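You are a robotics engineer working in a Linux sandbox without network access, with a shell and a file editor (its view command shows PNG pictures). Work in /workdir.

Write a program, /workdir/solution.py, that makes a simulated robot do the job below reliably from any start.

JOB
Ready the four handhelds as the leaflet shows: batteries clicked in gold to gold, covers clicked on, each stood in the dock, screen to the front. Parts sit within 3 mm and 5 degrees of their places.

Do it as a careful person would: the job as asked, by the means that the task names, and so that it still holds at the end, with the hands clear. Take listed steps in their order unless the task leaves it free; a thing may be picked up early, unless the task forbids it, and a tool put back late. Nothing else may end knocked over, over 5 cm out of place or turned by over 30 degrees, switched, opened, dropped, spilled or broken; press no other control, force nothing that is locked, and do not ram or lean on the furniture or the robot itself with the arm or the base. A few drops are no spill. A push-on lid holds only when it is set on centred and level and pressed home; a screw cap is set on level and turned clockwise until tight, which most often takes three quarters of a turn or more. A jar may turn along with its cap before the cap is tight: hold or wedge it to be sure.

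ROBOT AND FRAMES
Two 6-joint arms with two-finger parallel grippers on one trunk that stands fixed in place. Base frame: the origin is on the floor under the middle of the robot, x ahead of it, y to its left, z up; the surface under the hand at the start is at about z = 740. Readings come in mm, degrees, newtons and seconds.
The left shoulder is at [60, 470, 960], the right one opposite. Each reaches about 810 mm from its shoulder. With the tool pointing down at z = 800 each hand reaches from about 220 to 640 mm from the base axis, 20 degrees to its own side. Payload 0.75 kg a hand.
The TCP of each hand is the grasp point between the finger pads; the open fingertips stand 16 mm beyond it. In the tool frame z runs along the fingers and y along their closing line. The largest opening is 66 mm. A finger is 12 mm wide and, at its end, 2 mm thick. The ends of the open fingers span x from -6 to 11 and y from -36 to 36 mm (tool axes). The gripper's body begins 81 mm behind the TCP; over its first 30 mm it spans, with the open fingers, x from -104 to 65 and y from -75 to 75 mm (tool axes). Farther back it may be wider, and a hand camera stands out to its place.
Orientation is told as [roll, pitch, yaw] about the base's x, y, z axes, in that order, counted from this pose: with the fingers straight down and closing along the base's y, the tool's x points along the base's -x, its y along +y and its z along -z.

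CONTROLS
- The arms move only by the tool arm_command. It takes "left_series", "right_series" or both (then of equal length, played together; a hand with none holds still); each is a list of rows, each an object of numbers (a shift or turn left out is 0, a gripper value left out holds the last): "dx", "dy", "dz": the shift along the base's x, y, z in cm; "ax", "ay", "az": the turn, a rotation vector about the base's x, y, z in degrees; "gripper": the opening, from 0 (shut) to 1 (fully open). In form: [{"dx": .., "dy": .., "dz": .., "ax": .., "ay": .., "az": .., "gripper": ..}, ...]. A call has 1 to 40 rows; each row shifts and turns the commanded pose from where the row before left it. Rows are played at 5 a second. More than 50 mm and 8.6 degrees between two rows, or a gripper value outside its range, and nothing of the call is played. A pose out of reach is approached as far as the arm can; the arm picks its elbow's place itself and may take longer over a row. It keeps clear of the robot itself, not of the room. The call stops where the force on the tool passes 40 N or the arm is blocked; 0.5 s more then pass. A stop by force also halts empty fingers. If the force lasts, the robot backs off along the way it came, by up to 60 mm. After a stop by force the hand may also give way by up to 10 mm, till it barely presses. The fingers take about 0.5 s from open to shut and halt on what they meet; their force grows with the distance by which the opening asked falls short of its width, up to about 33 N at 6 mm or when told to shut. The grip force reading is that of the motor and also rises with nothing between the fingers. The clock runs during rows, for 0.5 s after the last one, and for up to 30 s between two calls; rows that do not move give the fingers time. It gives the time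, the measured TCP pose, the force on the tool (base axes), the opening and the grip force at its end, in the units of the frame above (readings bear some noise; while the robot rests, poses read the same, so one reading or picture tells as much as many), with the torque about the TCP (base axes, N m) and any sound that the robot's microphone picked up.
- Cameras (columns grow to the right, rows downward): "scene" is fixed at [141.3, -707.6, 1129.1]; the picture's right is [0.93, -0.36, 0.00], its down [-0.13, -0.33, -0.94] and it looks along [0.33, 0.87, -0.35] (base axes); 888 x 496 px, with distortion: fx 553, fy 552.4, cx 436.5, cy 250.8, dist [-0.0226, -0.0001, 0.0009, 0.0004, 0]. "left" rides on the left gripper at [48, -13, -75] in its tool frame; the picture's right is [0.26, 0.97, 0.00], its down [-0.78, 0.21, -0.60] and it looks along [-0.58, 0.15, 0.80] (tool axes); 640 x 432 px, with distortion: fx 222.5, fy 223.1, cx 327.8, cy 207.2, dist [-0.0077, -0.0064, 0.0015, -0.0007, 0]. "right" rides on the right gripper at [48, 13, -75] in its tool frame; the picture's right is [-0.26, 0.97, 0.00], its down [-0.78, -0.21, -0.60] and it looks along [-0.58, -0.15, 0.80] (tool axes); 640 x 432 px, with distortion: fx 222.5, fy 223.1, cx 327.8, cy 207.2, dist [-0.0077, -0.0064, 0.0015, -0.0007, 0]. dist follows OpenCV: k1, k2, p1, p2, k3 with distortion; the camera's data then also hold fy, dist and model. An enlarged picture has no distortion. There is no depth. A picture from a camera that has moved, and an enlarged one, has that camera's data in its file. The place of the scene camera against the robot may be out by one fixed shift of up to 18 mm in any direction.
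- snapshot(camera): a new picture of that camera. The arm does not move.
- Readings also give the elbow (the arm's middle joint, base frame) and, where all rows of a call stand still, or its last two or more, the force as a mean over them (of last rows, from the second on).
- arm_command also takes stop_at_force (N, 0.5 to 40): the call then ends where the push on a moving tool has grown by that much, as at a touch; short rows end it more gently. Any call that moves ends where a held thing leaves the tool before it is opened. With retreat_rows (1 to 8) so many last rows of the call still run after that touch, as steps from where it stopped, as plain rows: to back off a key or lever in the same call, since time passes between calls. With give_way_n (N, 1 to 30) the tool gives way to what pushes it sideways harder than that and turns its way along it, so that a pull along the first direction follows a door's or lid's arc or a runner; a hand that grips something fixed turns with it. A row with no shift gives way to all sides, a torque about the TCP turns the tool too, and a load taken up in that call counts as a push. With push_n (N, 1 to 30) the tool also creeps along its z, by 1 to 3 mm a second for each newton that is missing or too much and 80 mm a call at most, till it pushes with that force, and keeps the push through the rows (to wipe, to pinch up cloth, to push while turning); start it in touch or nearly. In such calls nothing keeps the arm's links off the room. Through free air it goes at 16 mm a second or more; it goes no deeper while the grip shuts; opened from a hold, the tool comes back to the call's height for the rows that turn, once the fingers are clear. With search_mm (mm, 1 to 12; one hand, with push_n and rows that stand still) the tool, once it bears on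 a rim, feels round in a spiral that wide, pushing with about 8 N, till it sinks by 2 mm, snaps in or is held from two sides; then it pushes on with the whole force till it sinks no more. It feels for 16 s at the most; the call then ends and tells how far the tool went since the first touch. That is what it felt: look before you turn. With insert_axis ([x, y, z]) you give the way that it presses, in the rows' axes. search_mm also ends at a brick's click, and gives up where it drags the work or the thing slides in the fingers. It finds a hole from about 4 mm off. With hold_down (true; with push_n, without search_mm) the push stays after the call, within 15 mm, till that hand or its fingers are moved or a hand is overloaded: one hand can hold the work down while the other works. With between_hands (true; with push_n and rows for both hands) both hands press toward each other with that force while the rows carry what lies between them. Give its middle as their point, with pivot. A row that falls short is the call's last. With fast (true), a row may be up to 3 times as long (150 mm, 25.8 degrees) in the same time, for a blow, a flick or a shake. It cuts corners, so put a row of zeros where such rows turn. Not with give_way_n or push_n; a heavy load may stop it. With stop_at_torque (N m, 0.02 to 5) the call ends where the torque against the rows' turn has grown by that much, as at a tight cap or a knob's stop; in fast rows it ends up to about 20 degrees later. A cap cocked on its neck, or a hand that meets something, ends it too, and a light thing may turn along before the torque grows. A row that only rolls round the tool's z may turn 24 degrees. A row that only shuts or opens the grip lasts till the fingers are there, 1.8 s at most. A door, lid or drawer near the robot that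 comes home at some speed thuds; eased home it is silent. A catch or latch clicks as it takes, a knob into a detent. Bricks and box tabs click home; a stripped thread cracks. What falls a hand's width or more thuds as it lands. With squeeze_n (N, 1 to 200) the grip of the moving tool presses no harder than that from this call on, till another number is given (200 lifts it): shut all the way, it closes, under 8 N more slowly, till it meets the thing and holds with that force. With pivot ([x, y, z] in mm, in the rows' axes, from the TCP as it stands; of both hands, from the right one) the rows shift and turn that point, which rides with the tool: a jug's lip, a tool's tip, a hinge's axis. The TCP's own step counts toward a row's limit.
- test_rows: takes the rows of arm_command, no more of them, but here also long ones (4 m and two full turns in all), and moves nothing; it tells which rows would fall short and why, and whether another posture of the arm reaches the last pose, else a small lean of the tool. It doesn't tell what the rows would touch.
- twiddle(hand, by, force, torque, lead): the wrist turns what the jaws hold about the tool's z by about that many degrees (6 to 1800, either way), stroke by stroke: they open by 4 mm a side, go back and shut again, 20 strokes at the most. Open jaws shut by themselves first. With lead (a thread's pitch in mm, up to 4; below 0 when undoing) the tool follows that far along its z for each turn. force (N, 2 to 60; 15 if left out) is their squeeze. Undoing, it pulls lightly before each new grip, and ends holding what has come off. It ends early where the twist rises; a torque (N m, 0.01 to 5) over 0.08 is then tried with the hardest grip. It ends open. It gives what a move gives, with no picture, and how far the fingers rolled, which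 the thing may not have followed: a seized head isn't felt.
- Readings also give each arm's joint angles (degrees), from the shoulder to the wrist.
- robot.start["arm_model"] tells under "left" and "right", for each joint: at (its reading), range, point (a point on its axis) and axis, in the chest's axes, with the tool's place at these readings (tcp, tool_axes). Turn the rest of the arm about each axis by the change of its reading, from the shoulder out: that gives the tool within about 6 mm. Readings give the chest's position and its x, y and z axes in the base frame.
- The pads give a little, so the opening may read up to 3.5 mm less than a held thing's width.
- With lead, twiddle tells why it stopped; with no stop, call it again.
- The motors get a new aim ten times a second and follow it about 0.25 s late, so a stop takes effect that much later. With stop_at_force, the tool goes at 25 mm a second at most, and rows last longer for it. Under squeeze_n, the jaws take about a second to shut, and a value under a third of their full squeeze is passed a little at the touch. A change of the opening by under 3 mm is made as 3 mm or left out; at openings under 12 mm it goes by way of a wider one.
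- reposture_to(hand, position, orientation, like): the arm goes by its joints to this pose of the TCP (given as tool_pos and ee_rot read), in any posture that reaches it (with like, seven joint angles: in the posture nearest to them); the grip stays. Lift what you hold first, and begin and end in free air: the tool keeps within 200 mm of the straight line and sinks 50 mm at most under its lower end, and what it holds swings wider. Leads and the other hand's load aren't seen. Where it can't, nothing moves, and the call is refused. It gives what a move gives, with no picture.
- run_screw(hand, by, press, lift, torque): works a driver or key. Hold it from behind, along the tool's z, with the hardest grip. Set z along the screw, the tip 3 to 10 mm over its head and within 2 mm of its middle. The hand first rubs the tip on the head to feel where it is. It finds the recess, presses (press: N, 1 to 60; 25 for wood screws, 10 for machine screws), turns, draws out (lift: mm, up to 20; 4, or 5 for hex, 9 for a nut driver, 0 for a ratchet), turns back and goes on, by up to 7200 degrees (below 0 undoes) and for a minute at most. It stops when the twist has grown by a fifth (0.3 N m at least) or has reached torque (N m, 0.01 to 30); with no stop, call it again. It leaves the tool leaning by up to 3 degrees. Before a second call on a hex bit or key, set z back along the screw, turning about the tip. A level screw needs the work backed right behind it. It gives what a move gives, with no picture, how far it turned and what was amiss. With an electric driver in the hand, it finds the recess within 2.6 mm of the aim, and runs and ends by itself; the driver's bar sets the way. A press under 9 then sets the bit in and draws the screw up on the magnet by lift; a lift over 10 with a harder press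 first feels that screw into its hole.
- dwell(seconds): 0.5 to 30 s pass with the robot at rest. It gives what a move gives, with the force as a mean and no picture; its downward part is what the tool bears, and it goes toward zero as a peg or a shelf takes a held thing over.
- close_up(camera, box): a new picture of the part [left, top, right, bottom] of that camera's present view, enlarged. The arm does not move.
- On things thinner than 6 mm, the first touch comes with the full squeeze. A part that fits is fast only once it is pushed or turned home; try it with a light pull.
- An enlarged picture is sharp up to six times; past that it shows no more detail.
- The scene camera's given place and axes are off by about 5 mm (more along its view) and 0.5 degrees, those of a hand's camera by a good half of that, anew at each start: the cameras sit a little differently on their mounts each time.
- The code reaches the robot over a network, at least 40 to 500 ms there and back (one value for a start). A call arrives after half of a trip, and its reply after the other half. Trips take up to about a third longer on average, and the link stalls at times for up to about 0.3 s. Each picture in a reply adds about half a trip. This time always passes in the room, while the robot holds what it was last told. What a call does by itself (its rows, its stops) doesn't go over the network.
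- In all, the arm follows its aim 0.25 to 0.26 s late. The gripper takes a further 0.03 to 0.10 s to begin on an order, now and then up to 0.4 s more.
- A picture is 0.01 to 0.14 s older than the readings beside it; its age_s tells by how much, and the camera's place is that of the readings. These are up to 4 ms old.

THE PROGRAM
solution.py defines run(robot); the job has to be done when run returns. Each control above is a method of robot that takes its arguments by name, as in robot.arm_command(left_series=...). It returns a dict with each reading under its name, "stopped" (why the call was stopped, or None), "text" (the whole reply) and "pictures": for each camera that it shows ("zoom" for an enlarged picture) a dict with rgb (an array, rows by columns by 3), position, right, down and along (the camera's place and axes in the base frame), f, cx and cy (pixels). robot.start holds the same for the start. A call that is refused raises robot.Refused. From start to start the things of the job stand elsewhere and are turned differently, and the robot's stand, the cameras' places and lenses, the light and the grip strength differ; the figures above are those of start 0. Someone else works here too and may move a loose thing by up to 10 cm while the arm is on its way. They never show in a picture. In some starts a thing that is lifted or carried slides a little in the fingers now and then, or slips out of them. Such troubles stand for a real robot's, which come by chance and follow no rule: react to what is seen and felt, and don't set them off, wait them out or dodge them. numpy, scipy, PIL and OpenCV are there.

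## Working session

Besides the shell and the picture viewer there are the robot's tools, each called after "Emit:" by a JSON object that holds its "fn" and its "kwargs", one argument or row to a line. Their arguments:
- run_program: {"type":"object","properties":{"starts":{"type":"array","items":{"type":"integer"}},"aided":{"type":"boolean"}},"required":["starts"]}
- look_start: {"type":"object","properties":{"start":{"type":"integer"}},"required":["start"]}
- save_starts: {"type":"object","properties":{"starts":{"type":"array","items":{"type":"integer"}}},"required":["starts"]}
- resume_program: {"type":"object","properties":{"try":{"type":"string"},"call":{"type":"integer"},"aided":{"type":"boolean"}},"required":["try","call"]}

Start 0 reads:
time: 0.0
left_tool_pos: [342.5, 240.7, 1041.2]
left_ee_rot: [0.8, 0.9, -0.1]
left_force: [-0.3, 0.3, -0.2]
left_ft_torque: [-0.04, -0.03, 0.04]
left_grip_width: 66.0
left_finger_force: 0.0
left_joint angles: [39.1, 1.7, 0.0, 91.6, 0.0, 87.9, 38.9]
left_elbow: [112.9, 427.0, 1257.9]
right_tool_pos: [281.6, -60.4, 1049.2]
right_ee_rot: [-0.9, 0.7, 0.5]
right_force: [0.3, 0.8, -0.2]
right_ft_torque: [0.0, 0.01, 0.03]
right_grip_width: 66.0
right_finger_force: 0.0
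right_joint angles: [61.5, 23.0, 0.0, 60.0, 0.2, 98.1, 61.0]
right_elbow: [141.9, -319.0, 1212.9]
chest position: [0.1, -0.1, 959.9]
chest axes: [[1.0, 0.0, 0.0], [0.0, 1.0, 0.0], [0.0, 0.0, 1.0]]
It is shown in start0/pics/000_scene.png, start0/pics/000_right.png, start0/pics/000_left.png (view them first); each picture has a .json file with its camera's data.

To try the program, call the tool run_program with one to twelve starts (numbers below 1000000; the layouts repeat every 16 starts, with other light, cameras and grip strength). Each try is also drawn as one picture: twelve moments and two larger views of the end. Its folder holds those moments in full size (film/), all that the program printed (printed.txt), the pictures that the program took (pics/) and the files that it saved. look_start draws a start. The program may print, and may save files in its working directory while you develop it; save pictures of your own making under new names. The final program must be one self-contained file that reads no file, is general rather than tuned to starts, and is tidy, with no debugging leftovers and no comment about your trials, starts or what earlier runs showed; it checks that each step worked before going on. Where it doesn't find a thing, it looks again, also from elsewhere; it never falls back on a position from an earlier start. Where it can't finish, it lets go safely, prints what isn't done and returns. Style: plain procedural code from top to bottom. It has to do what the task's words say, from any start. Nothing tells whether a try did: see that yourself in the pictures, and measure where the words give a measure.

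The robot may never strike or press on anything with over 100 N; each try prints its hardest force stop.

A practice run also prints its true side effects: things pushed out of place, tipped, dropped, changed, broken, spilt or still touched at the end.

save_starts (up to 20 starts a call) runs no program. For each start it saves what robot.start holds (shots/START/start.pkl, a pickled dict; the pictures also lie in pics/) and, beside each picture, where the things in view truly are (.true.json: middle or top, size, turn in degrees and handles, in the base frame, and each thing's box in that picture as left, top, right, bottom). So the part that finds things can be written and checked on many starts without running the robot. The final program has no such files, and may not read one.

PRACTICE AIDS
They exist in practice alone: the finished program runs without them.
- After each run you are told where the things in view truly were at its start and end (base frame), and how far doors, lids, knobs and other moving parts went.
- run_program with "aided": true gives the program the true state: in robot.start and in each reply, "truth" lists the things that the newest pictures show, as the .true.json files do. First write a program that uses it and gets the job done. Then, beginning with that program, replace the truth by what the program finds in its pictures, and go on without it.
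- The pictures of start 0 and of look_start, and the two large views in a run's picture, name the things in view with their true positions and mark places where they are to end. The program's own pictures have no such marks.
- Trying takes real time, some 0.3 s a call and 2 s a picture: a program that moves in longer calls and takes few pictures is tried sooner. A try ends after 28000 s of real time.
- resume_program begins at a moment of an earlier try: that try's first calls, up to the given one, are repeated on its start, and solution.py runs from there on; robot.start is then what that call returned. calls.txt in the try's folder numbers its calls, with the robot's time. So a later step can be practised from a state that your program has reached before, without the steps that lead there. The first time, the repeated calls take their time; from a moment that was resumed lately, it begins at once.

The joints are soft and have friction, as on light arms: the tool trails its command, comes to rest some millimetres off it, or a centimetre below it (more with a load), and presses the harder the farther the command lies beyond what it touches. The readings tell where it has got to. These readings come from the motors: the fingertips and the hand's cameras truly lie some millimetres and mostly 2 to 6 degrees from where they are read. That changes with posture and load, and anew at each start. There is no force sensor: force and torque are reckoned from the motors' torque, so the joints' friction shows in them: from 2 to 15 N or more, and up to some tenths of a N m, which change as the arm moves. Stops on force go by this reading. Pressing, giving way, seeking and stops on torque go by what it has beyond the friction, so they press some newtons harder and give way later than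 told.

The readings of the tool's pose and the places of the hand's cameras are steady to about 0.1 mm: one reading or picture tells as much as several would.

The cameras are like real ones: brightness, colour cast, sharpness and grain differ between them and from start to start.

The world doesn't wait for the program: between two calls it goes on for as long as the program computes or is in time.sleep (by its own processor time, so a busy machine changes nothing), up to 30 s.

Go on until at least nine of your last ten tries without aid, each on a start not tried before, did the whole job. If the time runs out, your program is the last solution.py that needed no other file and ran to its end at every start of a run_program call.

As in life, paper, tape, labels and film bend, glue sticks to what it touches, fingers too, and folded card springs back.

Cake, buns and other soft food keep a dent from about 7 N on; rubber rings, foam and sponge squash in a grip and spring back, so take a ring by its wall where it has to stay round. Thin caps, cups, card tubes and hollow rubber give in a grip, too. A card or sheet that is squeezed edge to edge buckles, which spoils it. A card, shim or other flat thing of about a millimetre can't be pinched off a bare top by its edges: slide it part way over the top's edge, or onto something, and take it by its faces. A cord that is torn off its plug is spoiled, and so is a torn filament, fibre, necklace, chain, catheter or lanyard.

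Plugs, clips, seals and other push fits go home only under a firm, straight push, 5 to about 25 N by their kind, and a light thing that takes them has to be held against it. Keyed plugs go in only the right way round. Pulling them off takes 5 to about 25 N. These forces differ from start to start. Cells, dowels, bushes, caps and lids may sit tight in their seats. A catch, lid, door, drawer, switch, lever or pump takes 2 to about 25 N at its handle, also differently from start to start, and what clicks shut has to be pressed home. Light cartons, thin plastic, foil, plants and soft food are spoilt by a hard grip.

```bash
cd /workdir; ls -laR . | head -50; cat start0/pics/*.json; nproc; free -g; python3 -V
```

```text
.:
total 16
drwxr-xr-x  4 agent agent 4096 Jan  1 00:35 .
drwxr-xr-x 22 root  root  4096 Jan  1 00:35 ..
drwxr-xr-x  2 agent agent 4096 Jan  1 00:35 pics
drwxr-xr-x  3 agent agent 4096 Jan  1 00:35 start0

./pics:
total 8
drwxr-xr-x 2 agent agent 4096 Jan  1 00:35 .
drwxr-xr-x 4 agent agent 4096 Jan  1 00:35 ..

./start0:
total 12
drwxr-xr-x 3 agent agent 4096 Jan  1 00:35 .
drwxr-xr-x 4 agent agent 4096 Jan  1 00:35 ..
drwxr-xr-x 2 agent agent 4096 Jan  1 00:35 pics

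./start0/pics:
total 1336
drwxr-xr-x 2 agent agent   4096 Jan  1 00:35 .
drwxr-xr-x 3 agent agent   4096 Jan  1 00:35 ..
-rw-r--r-- 1 agent agent    276 Jan  1  1970 000_left.json
-rw-r--r-- 1 agent agent 373667 Jan  1  1970 000_left.png
-rw-r--r-- 1 agent agent    277 Jan  1  1970 000_right.json
-rw-r--r-- 1 agent agent 357901 Jan  1  1970 000_right.png
-rw-r--r-- 1 agent agent    275 Jan  1  1970 000_scene.json
-rw-r--r-- 1 agent agent 607735 Jan  1  1970 000_scene.png
{"position": [295.3, 226.1, 1116.3], "right": [-0.2545, 0.9669, 0.0165], "down": [0.7857, 0.1967, 0.5865], "along": [0.5638, 0.1623, -0.8098], "f": 222.5, "cx": 327.8, "cy": 207.2, "fy": 223.1, "dist": [-0.0077, -0.0064, 0.0015, -0.0007, 0], "model": "radial", "age_s": 0.045}{"position": [234.0, -46.1, 1123.7], "right": [0.2467, 0.9689, -0.019], "down": [0.7849, -0.1882, 0.5904], "along": [0.5684, -0.1606, -0.8069], "f": 222.5, "cx": 327.8, "cy": 207.2, "fy": 223.1, "dist": [-0.0077, -0.0064, 0.0015, -0.0007, 0], "model": "radial", "age_s": 0.033}{"position": [141.3, -707.6, 1129.1], "right": [0.9347, -0.3555, 0.0], "down": [-0.1258, -0.3309, -0.9353], "along": [0.3325, 0.8742, -0.354], "f": 553.0, "cx": 436.5, "cy": 250.8, "fy": 552.4, "dist": [-0.0226, -0.0001, 0.0009, 0.0004, 0], "model": "radial", "age_s": 0.032}2
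               total        used        free      shared  buff/cache   available
Mem:               3           0           3           0           0           3
Swap:              0           0           0
Python 3.13.15
```

View /workdir/start0/pics/000_scene.png

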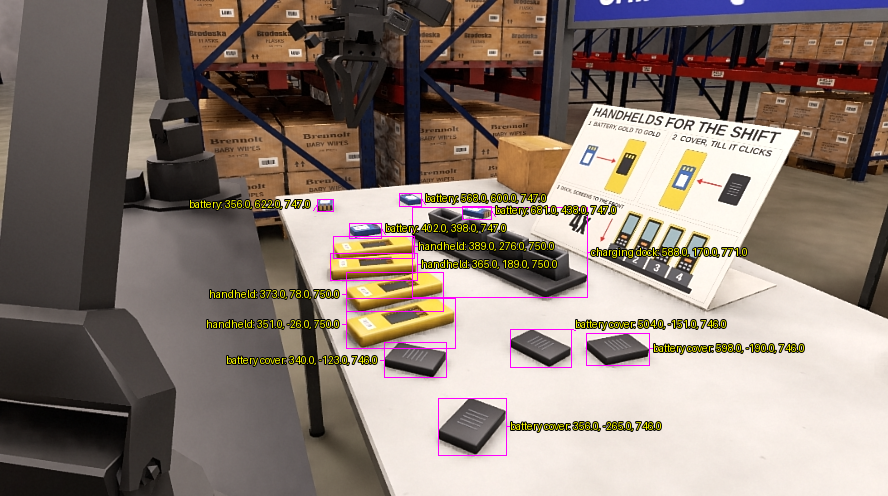

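View /workdir/start0/pics/000_right.png

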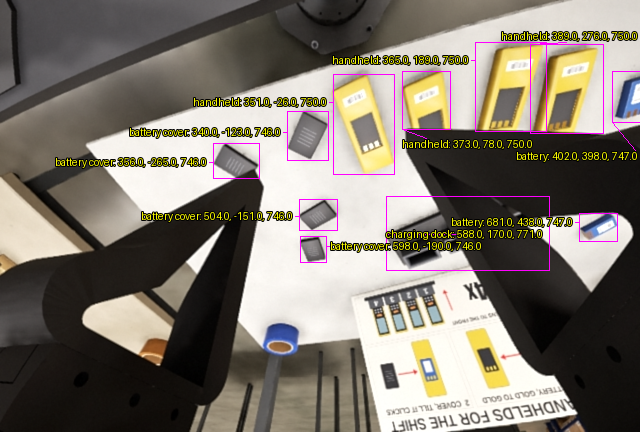

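View /workdir/start0/pics/000_left.png

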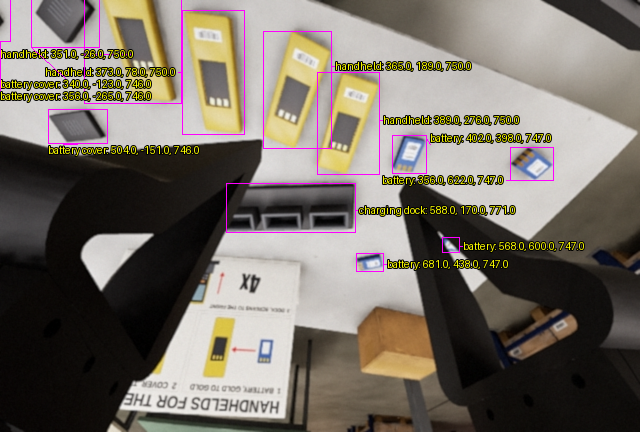

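Emit:
{"fn": "save_starts", "kwargs": {
  "starts": [0,1,2,3,4,5,6,7,8,9,10,11,12,13,14,15]
}}

```text
shots/0: start.pkl, pics/000_scene.true.json, pics/000_right.true.json, pics/000_left.true.json
shots/1: start.pkl, pics/000_scene.true.json, pics/000_right.true.json, pics/000_left.true.json
shots/2: start.pkl, pics/000_scene.true.json, pics/000_right.true.json, pics/000_left.true.json
shots/3: start.pkl, pics/000_scene.true.json, pics/000_right.true.json, pics/000_left.true.json
shots/4: start.pkl, pics/000_scene.true.json, pics/000_right.true.json, pics/000_left.true.json
shots/5: start.pkl, pics/000_scene.true.json, pics/000_right.true.json, pics/000_left.true.json
shots/6: start.pkl, pics/000_scene.true.json, pics/000_right.true.json, pics/000_left.true.json
shots/7: start.pkl, pics/000_scene.true.json, pics/000_right.true.json, pics/000_left.true.json
shots/8: start.pkl, pics/000_scene.true.json, pics/000_right.true.json, pics/000_left.true.json
shots/9: start.pkl, pics/000_scene.true.json, pics/000_right.true.json, pics/000_left.true.json
shots/10: start.pkl, pics/000_scene.true.json, pics/000_right.true.json, pics/000_left.true.json
shots/11: start.pkl, pics/000_scene.true.json, pics/000_right.true.json, pics/000_left.true.json
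shots/12: start.pkl, pics/000_scene.true.json, pics/000_right.true.json, pics/000_left.true.json
shots/13: start.pkl, pics/000_scene.true.json, pics/000_right.true.json, pics/000_left.true.json
shots/14: start.pkl, pics/000_scene.true.json, pics/000_right.true.json, pics/000_left.true.json
shots/15: start.pkl, pics/000_scene.true.json, pics/000_right.true.json, pics/000_left.true.json
```

```bash
cd /workdir; ls -R shots | head -40; cat shots/0/pics/*scene*.true.json; python3 -c "
import pickle
d=pickle.load(open('shots/0/start.pkl','rb'))
for k,v in d.items():
    if k!='pictures': print(k,':',v)
print({k:{a:(b if a!='rgb' else b.shape) for a,b in v.items()} for k,v in d['pictures'].items()})
"; pip list 2>/dev/null
```

```text
shots:
0
1
10
11
12
13
14
15
2
3
4
5
6
7
8
9

shots/0:
pics
start.pkl

shots/0/pics:
000_left.json
000_left.png
000_left.true.json
000_right.json
000_right.png
000_right.true.json
000_scene.json
000_scene.png
000_scene.true.json

shots/1:
pics
start.pkl

shots/1/pics:
000_left.json
000_left.png
{"time_s": 0.0, "things": [{"name": "charging dock", "centre": [588.0, 170.0, 771.0], "size": [364.0, 106.0, 63.0], "yaw": 107.0, "tilt": 0, "foot_top_z": [740.0, 803.0], "box": [412, 207, 587, 297]}, {"name": "handheld", "centre": [389.0, 276.0, 750.0], "size": [56.0, 148.0, 20.0], "yaw": -90.0, "tilt": 0, "foot_top_z": [740.0, 760.0], "box": [333, 236, 414, 258]}, {"name": "handheld", "centre": [365.0, 189.0, 750.0], "size": [56.0, 148.0, 20.0], "yaw": -98.0, "tilt": 0, "foot_top_z": [740.0, 760.0], "box": [330, 253, 417, 280]}, {"name": "handheld", "centre": [373.0, 78.0, 750.0], "size": [56.0, 148.0, 20.0], "yaw": -81.0, "tilt": 0, "foot_top_z": [740.0, 760.0], "box": [346, 272, 443, 311]}, {"name": "handheld", "centre": [351.0, -26.0, 750.0], "size":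 [56.0, 148.0, 20.0], "yaw": -80.0, "tilt": 0, "foot_top_z": [740.0, 760.0], "box": [346, 298, 455, 348]}, {"name": "battery", "centre": [681.0, 438.0, 747.0], "size": [36.0, 58.0, 14.0], "yaw": -147.0, "tilt": 0, "foot_top_z": [740.0, 754.0], "box": [462, 206, 491, 219]}, {"name": "battery cover", "centre": [340.0, -123.0, 746.0], "size": [45.0, 67.0, 13.0], "yaw": 48.0, "tilt": 0, "foot_top_z": [740.0, 753.0], "box": [384, 342, 446, 377]}, {"name": "battery", "centre": [568.0, 600.0, 747.0], "size": [36.0, 58.0, 14.0], "yaw": 7.0, "tilt": 0, "foot_top_z": [740.0, 754.0], "box": [399, 193, 421, 206]}, {"name": "battery cover", "centre": [356.0, -265.0, 746.0], "size": [45.0, 67.0, 13.0], "yaw": -53.0, "tilt": 0, "foot_top_z": [740.0, 753.0], "box": [438, 398, 506, 455]}, {"name": "battery", "centre": [402.0, 398.0, 747.0], "size": [36.0, 58.0, 14.0], "yaw": -84.0, "tilt": 0, "foot_top_z": [740.0, 754.0], "box": [349, 223, 381, 238]}, {"name": "battery cover", "centre": [504.0, -151.0, 746.0], "size": [45.0, 67.0, 13.0], "yaw": -159.0, "tilt": 0, "foot_top_z": [740.0, 753.0], "box": [510, 329, 571, 367]}, {"name": "battery", "centre": [356.0, 622.0, 747.0], "size": [36.0, 58.0, 14.0], "yaw": 168.0, "tilt": 0, "foot_top_z": [740.0, 754.0], "box": [317, 199, 333, 211]}, {"name": "battery cover", "centre": [598.0, -190.0, 746.0], "size": [45.0, 67.0, 13.0], "yaw": -91.0, "tilt": 0, "foot_top_z": [740.0, 753.0], "box": [586, 333, 649, 365]}]}stopped : None
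text : time: 0.0
left_tool_pos: [342.5, 240.7, 1041.2]
left_ee_rot: [0.8, 0.9, -0.1]
left_force: [-0.3, 0.3, -0.2]
left_ft_torque: [-0.04, -0.03, 0.04]
left_grip_width: 66.0
left_finger_force: 0.0
left_joint angles: [39.1, 1.7, 0.0, 91.6, 0.0, 87.9, 38.9]
left_elbow: [112.9, 427.0, 1257.9]
right_tool_pos: [281.6, -60.4, 1049.2]
right_ee_rot: [-0.9, 0.7, 0.5]
right_force: [0.3, 0.8, -0.2]
right_ft_torque: [0.0, 0.01, 0.03]
right_grip_width: 66.0
right_finger_force: 0.0
right_joint angles: [61.5, 23.0, 0.0, 60.0, 0.2, 98.1, 61.0]
right_elbow: [141.9, -319.0, 1212.9]
chest position: [0.1, -0.1, 959.9]
chest axes: [[1.0, 0.0, 0.0], [0.0, 1.0, 0.0], [0.0, 0.0, 1.0]]
time : 0.0
left_tool_pos : [342.5, 240.7, 1041.2]
left_ee_rot : [0.8, 0.9, -0.1]
left_force : [-0.3, 0.3, -0.2]
left_ft_torque : [-0.04, -0.03, 0.04]
left_grip_width : 66.0
left_finger_force : 0.0
left_joint angles : [39.1, 1.7, 0.0, 91.6, 0.0, 87.9, 38.9]
left_elbow : [112.9, 427.0, 1257.9]
right_tool_pos : [281.6, -60.4, 1049.2]
right_ee_rot : [-0.9, 0.7, 0.5]
right_force : [0.3, 0.8, -0.2]
right_ft_torque : [0.0, 0.01, 0.03]
right_grip_width : 66.0
right_finger_force : 0.0
right_joint angles : [61.5, 23.0, 0.0, 60.0, 0.2, 98.1, 61.0]
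right_elbow : [141.9, -319.0, 1212.9]
chest position : [0.1, -0.1, 959.9]
chest axes : [[1.0, 0.0, 0.0], [0.0, 1.0, 0.0], [0.0, 0.0, 1.0]]
arm_model : {'left': {'at': [39.11, 1.71, 0.0, 91.6, 0.01, 87.92, 38.94], 'range': [[-175.0, 175.0], [-104.0, 70.0], [0.0, 0.0], [2.0, 178.0], [-175.0, 175.0], [-105.0, 126.0], [-175.0, 175.0]], 'point': [[60.0, 470.0, -48.0], [60.0, 470.0, 0.0], [60.0, 470.0, 0.0], [113.2, 426.8, 298.1], [268.1, 300.8, 286.5], [345.5, 237.9, 280.8], [343.8, 239.3, 176.0]], 'axis': [[0.0, 0.0, -1.0], [0.6308, 0.7759, 0.0], [0.0, 0.0, 0.0], [0.6308, 0.7759, 0.0], [-0.7746, 0.6298, 0.0577], [0.6308, 0.7759, -0.0002], [0.0168, -0.0134, 0.9998]], 'slides': [False, False, False, False, False, False, False], 'tcp': [342.3, 240.5, 81.1], 'tool_axes': [[-0.9999, 0.0022, 0.0161], [0.0024, 0.9999, 0.0134], [-0.016, 0.0134, -0.9998]]}, 'right': {'at': [61.5, 23.04, 0.0, 60.05, 0.19, 98.08, 61.01], 'range': [[-175.0, 175.0], [-104.0, 70.0], [0.0, 0.0], [2.0, 178.0], [-175.0, 175.0], [-105.0, 126.0], [-175.0, 175.0]], 'point': [[60.0, -470.0, -48.1], [60.0, -470.0, 0.0], [60.0, -470.0, 0.0], [142.2, -318.6, 252.8], [236.9, -144.2, 276.8], [284.3, -56.9, 288.9], [283.0, -58.6, 184.1]], 'axis': [[0.0, 0.0, 1.0], [-0.8788, 0.4771, 0.0], [0.0, 0.0, 0.0], [-0.8788, 0.4771, 0.0], [0.4737, 0.8724, 0.1204], [-0.879, 0.4768, 0.0033], [-0.0126, -0.0163, -0.9998]], 'slides': [False, False, False, False, False, False, False], 'tcp': [281.8, -60.2, 89.2], 'tool_axes': [[-0.9999, -0.0082, 0.0119], [-0.0084, 0.9998, -0.0162], [-0.0118, -0.0163, -0.9998]]}}
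{'scene': {'position': array([ 141.3, -707.6, 1129.1]), 'right': array([ 0.9347, -0.3555,  0.    ]), 'down': array([-0.1258, -0.3309, -0.9353]), 'along': array([ 0.3325,  0.8742, -0.354 ]), 'f': 553.0, 'cx': 436.5, 'cy': 250.8, 'fy': 552.4, 'dist': array([-0.0226, -0.0001,  0.0009,  0.0004,  0.    ]), 'model': 'radial', 'age_s': 0.032, 'rgb': (496, 888, 3)}, 'right': {'position': array([ 234. ,  -46.1, 1123.7]), 'right': array([ 0.2467,  0.9689, -0.019 ]), 'down': array([ 0.7849, -0.1882,  0.5904]), 'along': array([ 0.5684, -0.1606, -0.8069]), 'f': 222.5, 'cx': 327.8, 'cy': 207.2, 'fy': 223.1, 'dist': array([-0.0077, -0.0064,  0.0015, -0.0007,  0.    ]), 'model': 'radial', 'age_s': 0.033, 'rgb': (432, 640, 3)}, 'left': {'position': array([ 295.3,  226.1, 1116.3]), 'right': array([-0.2545,  0.9669,  0.0165]), 'down': array([0.7857, 0.1967, 0.5865]), 'along': array([ 0.5638,  0.1623, -0.8098]), 'f': 222.5, 'cx': 327.8, 'cy': 207.2, 'fy': 223.1, 'dist': array([-0.0077, -0.0064,  0.0015, -0.0007,  0.    ]), 'model': 'radial', 'age_s': 0.045, 'rgb': (432, 640, 3)}}
```

```bash
cd /workdir; python3 -c "
from PIL import Image
import numpy as np
for c,(w,h) in dict(scene=(888,496)).items():
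  for k in range(2):
    im=Image.new('RGB',(w*2,h*4))
    for i in range(8):
        im.paste(Image.open(f'shots/{i+8*k}/pics/000_{c}.png'),((i%2)*w,(i//2)*h))
    im.save(f'/tmp/m_{c}{k}.png')
"
python3 - <<'E'
import json,glob
for s in range(16):
    T={}
    for c in ('scene','left','right'):
        for t in json.load(open(f'/workdir/shots/{s}/pics/000_{c}.true.json'))['things']:
            T[(t['name'],tuple(t['centre']))]=t
    print('start',s, 'scene',json.load(open(f'/workdir/shots/{s}/pics/000_scene.json'))['position'])
    for n in sorted(set(k[0] for k in T)):
        print('  ',n,[t['size'] for k,t in T.items() if k[0]==n][0],[(int(t['centre'][0]),int(t['centre'][1]),int(t['centre'][2]),int(t['yaw']),t['tilt']) for k,t in T.items() if k[0]==n])
E
python3 -c "import cv2,scipy,numpy;print(cv2.__version__,scipy.__version__,numpy.__version__)"; python3 -c "import matplotlib"; python3 -c "import torch"; python3 -c "import sklearn"; which gcc g++ cc
```

```text
start 0 scene [141.3, -707.6, 1129.1]
   battery [36.0, 58.0, 14.0] [(681, 438, 747, -147, 0), (568, 600, 747, 7, 0), (402, 398, 747, -84, 0), (356, 622, 747, 168, 0)]
   battery cover [45.0, 67.0, 13.0] [(340, -123, 746, 48, 0), (356, -265, 746, -53, 0), (504, -151, 746, -159, 0), (598, -190, 746, -91, 0)]
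   charging dock [364.0, 106.0, 63.0] [(588, 170, 771, 107, 0)]
   handheld [56.0, 148.0, 20.0] [(389, 276, 750, -90, 0), (365, 189, 750, -98, 0), (373, 78, 750, -81, 0), (351, -26, 750, -80, 0)]
start 1 scene [342.3, -854.9, 1114.8]
   battery [36.0, 58.0, 14.0] [(468, 310, 747, -147, 0), (244, 254, 747, 115, 0), (284, 331, 747, 124, 0), (274, 429, 747, -49, 0)]
   battery cover [45.0, 67.0, 13.0] [(229, -252, 746, -73, 0), (252, -338, 746, -74, 0), (348, -226, 746, -89, 0), (487, -328, 746, 40, 0)]
   charging dock [364.0, 106.0, 63.0] [(492, -13, 771, -98, 0)]
   handheld [56.0, 148.0, 20.0] [(283, 168, 750, -82, 0), (268, 69, 750, -97, 0), (267, -26, 750, -99, 0), (310, -139, 750, -91, 0)]
   leaflet [420.0, 193.0, 265.0] [(731, 87, 873, -78, 0)]
start 2 scene [256.9, -1188.3, 1114.6]
   battery [36.0, 58.0, 14.0] [(335, 373, 747, -39, 0), (454, 377, 747, -169, 0), (546, 374, 747, 61, 0), (374, 520, 747, 91, 0)]
   battery cover [45.0, 67.0, 13.0] [(298, -198, 746, 151, 0), (415, -373, 746, -97, 0), (532, -185, 746, -54, 0), (392, -266, 746, -100, 0)]
   charging dock [364.0, 106.0, 63.0] [(557, 74, 771, -105, 0)]
   handheld [56.0, 148.0, 20.0] [(312, 230, 750, -82, 0), (296, 121, 750, -97, 0), (316, 12, 750, -88, 0), (313, -87, 750, -75, 0)]
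start 3 scene [186.2, 956.4, 1199.0]
   battery [36.0, 58.0, 14.0] [(283, 270, 747, 81, 0), (345, 492, 747, -159, 0), (559, 463, 747, 93, 0), (429, 273, 747, 137, 0)]
   battery cover [45.0, 67.0, 13.0] [(269, -293, 746, 106, 0), (340, -395, 746, -75, 0), (522, -251, 746, -77, 0), (431, -325, 746, -84, 0)]
   charging dock [364.0, 106.0, 63.0] [(534, -3, 771, -93, 0)]
   handheld [56.0, 148.0, 20.0] [(306, 141, 750, -61, 0), (339, 21, 750, -96, 0), (322, -69, 750, -87, 0), (354, -158, 750, 87, 0)]
start 4 scene [166.1, 973.0, 1097.3]
   battery [36.0, 58.0, 14.0] [(285, 326, 747, -128, 0), (463, 433, 747, -112, 0), (512, 310, 747, 67, 0), (244, 508, 747, 144, 0)]
   battery cover [45.0, 67.0, 13.0] [(273, -211, 746, -87, 0), (397, -365, 746, -116, 0), (414, -188, 746, -113, 0), (389, -285, 746, -90, 0)]
   charging dock [364.0, 106.0, 63.0] [(507, 63, 771, -77, 0)]
   handheld [56.0, 148.0, 20.0] [(291, 213, 750, -91, 0), (277, 121, 750, -83, 0), (291, 37, 750, -88, 0), (281, -106, 750, -86, 0)]
   leaflet [420.0, 193.0, 265.0] [(764, 101, 873, -87, 0)]
start 5 scene [-173.3, 1121.8, 1410.5]
   battery [36.0, 58.0, 14.0] [(407, 264, 747, -5, 0), (544, 346, 747, -151, 0), (289, 343, 747, 77, 0), (391, 497, 747, -179, 0)]
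   battery cover [45.0, 67.0, 13.0] [(278, -249, 746, -70, 0), (335, -364, 746, -99, 0), (432, -207, 746, -164, 0), (434, -355, 746, -75, 0)]
   charging dock [364.0, 106.0, 63.0] [(560, 0, 771, -86, 0)]
   handheld [56.0, 148.0, 20.0] [(359, 168, 750, -88, 0), (304, 86, 750, -86, 0), (313, -15, 750, -106, 0), (320, -112, 750, -94, 0)]
start 6 scene [128.4, 938.6, 1125.9]
   battery [36.0, 58.0, 14.0] [(256, 326, 747, 13, 0), (421, 497, 747, -75, 0), (633, 302, 747, 84, 0), (369, 329, 747, -180, 0)]
   battery cover [45.0, 67.0, 13.0] [(283, -225, 746, 94, 0), (312, -324, 746, -75, 0), (377, -218, 746, -94, 0), (478, -209, 746, -56, 0)]
   charging dock [364.0, 106.0, 63.0] [(544, 43, 771, -103, 0)]
   handheld [56.0, 148.0, 20.0] [(329, 202, 750, -112, 0), (305, 56, 750, -89, 0), (348, -35, 750, -91, 0), (346, -112, 750, -91, 0)]
start 7 scene [99.1, 861.6, 1063.0]
   battery [36.0, 58.0, 14.0] [(526, 388, 747, -149, 0), (299, 361, 747, 27, 0), (438, 264, 747, 129, 0), (322, 213, 747, 83, 0)]
   battery cover [45.0, 67.0, 13.0] [(300, -296, 746, -99, 0), (316, -422, 746, -63, 0), (560, -255, 746, -96, 0), (555, -391, 746, -91, 0)]
   charging dock [364.0, 106.0, 63.0] [(536, 6, 771, -103, 0)]
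   handheld [56.0, 148.0, 20.0] [(299, 143, 750, -85, 0), (325, 11, 750, -95, 0), (317, -70, 750, -90, 0), (328, -156, 750, -96, 0)]
start 8 scene [111.3, 79.0, 1865.3]
   battery [36.0, 58.0, 14.0] [(316, 324, 747, -142, 0), (205, 376, 747, 37, 0), (516, 252, 747, -174, 0), (409, 533, 747, 56, 0)]
   battery cover [45.0, 67.0, 13.0] [(242, -241, 746, -91, 0), (265, -356, 746, -100, 0), (416, -252, 746, -101, 0), (391, -364, 746, -114, 0)]
   charging dock [364.0, 106.0, 63.0] [(475, -6, 771, -95, 0)]
   handheld [56.0, 148.0, 20.0] [(299, 232, 750, -97, 0), (272, 91, 750, -70, 0), (312, -35, 750, -88, 0), (264, -143, 750, -87, 0)]
   leaflet [420.0, 193.0, 265.0] [(704, 92, 873, -84, 0)]
start 9 scene [36.8, 1076.7, 1347.7]
   battery [36.0, 58.0, 14.0] [(255, 221, 747, 172, 0), (369, 221, 747, 167, 0), (514, 273, 747, -63, 0), (380, 355, 747, 99, 0)]
   battery cover [45.0, 67.0, 13.0] [(302, -280, 746, 83, 0), (282, -401, 746, -56, 0), (556, -276, 746, -164, 0), (510, -433, 746, -85, 0)]
   charging dock [364.0, 106.0, 63.0] [(513, -15, 771, -83, 0)]
   handheld [56.0, 148.0, 20.0] [(318, 117, 750, -101, 0), (343, 23, 750, -88, 0), (307, -63, 750, -99, 0), (303, -180, 750, -101, 0)]
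start 10 scene [54.9, 781.5, 1183.8]
   battery [36.0, 58.0, 14.0] [(384, 371, 747, 3, 0), (617, 251, 747, -15, 0), (433, 176, 747, -137, 0), (271, 200, 747, 156, 0)]
   battery cover [45.0, 67.0, 13.0] [(289, -296, 746, -102, 0), (322, -388, 746, -107, 0), (570, -354, 746, -79, 0), (471, -484, 746, -105, 0)]
   charging dock [364.0, 106.0, 63.0] [(517, -97, 771, -84, 0)]
   handheld [56.0, 148.0, 20.0] [(308, 69, 750, -88, 0), (350, -38, 750, -81, 0), (351, -133, 750, -88, 0), (298, -214, 750, -85, 0)]
   leaflet [420.0, 193.0, 265.0] [(756, -180, 873, -94, 0)]
start 11 scene [49.0, -1067.6, 1428.9]
   battery [36.0, 58.0, 14.0] [(387, 519, 747, -71, 0), (359, 377, 747, -90, 0), (487, 345, 747, 139, 0), (456, 261, 747, 25, 0)]
   battery cover [45.0, 67.0, 13.0] [(307, -229, 746, -83, 0), (279, -359, 746, -98, 0), (455, -252, 746, -78, 0), (371, -343, 746, 39, 0)]
   charging dock [364.0, 106.0, 63.0] [(539, 2, 771, -103, 0)]
   handheld [56.0, 148.0, 20.0] [(337, 159, 750, -91, 0), (326, 79, 750, -89, 0), (305, -32, 750, -82, 0), (352, -118, 750, -90, 0)]
start 12 scene [151.4, -703.5, 1121.3]
   battery [36.0, 58.0, 14.0] [(460, 608, 747, 71, 0), (360, 589, 747, 50, 0), (675, 344, 747, -107, 0), (558, 417, 747, 23, 0)]
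   battery cover [45.0, 67.0, 13.0] [(419, -161, 746, -94, 0), (428, -270, 746, -110, 0), (643, -180, 746, 38, 0), (622, -276, 746, -66, 0)]
   charging dock [364.0, 106.0, 63.0] [(643, 102, 771, -102, 0)]
   handheld [56.0, 148.0, 20.0] [(432, 270, 750, -80, 0), (450, 170, 750, -80, 0), (428, 69, 750, -90, 0), (411, -49, 750, -114, 0)]
start 13 scene [145.3, -860.4, 1165.7]
   battery [36.0, 58.0, 14.0] [(406, 411, 747, -113, 0), (323, 402, 747, -155, 0), (386, 246, 747, 170, 0), (618, 336, 747, -3, 0)]
   battery cover [45.0, 67.0, 13.0] [(329, -302, 746, -15, 0), (382, -438, 746, -83, 0), (524, -287, 746, -85, 0), (595, -394, 746, -112, 0)]
   charging dock [364.0, 106.0, 63.0] [(593, -52, 771, -94, 0)]
   handheld [56.0, 148.0, 20.0] [(377, 164, 750, -93, 0), (392, 33, 750, 91, 0), (396, -72, 750, -89, 0), (375, -183, 750, -73, 0)]
start 14 scene [118.8, 899.3, 1235.3]
   battery [36.0, 58.0, 14.0] [(364, 463, 747, -118, 0), (280, 476, 747, 24, 0), (591, 326, 747, 162, 0), (483, 387, 747, 16, 0)]
   battery cover [45.0, 67.0, 13.0] [(250, -160, 746, 49, 0), (395, -367, 746, -90, 0), (474, -249, 746, -80, 0), (372, -279, 746, -93, 0)]
   charging dock [364.0, 106.0, 63.0] [(485, 69, 771, -91, 0)]
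   handheld [56.0, 148.0, 20.0] [(321, 301, 750, -121, 0), (302, 140, 750, -104, 0), (335, 12, 750, -95, 0), (321, -67, 750, -90, 0)]
   leaflet [420.0, 193.0, 265.0] [(699, 21, 873, -97, 0)]
start 15 scene [-198.8, 1461.7, 1515.3]
   battery [36.0, 58.0, 14.0] [(475, 175, 747, -43, 0), (303, 390, 747, 138, 0), (299, 277, 747, 14, 0), (622, 292, 747, -178, 0)]
   battery cover [45.0, 67.0, 13.0] [(261, -278, 746, -99, 0), (231, -397, 746, 130, 0), (358, -311, 746, 118, 0), (478, -402, 746, -79, 0)]
   charging dock [364.0, 106.0, 63.0] [(490, -78, 771, -86, 0)]
   handheld [56.0, 148.0, 20.0] [(331, 121, 750, -98, 0), (311, 27, 750, -92, 0), (299, -62, 750, -82, 0), (262, -178, 750, -87, 0)]
   leaflet [420.0, 193.0, 265.0] [(709, -68, 873, -88, 0)]
4.12.0 1.16.1 2.3.5Traceback (most recent call last):
  File "<string>", line 1, in <module>
    import matplotlib
ModuleNotFoundError: No module named 'matplotlib'
Traceback (most recent call last):
  File "<string>", line 1, in <module>
    import torch
ModuleNotFoundError: No module named 'torch'
Traceback (most recent call last):
  File "<string>", line 1, in <module>
    import sklearn
ModuleNotFoundError: No module named 'sklearn'
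which: no gcc in (/usr/local/sbin:/usr/local/bin:/usr/sbin:/usr/bin:/sbin:/bin)
which: no g++ in (/usr/local/sbin:/usr/local/bin:/usr/sbin:/usr/bin:/sbin:/bin)
which: no cc in (/usr/local/sbin:/usr/local/bin:/usr/sbin:/usr/bin:/sbin:/bin)
```

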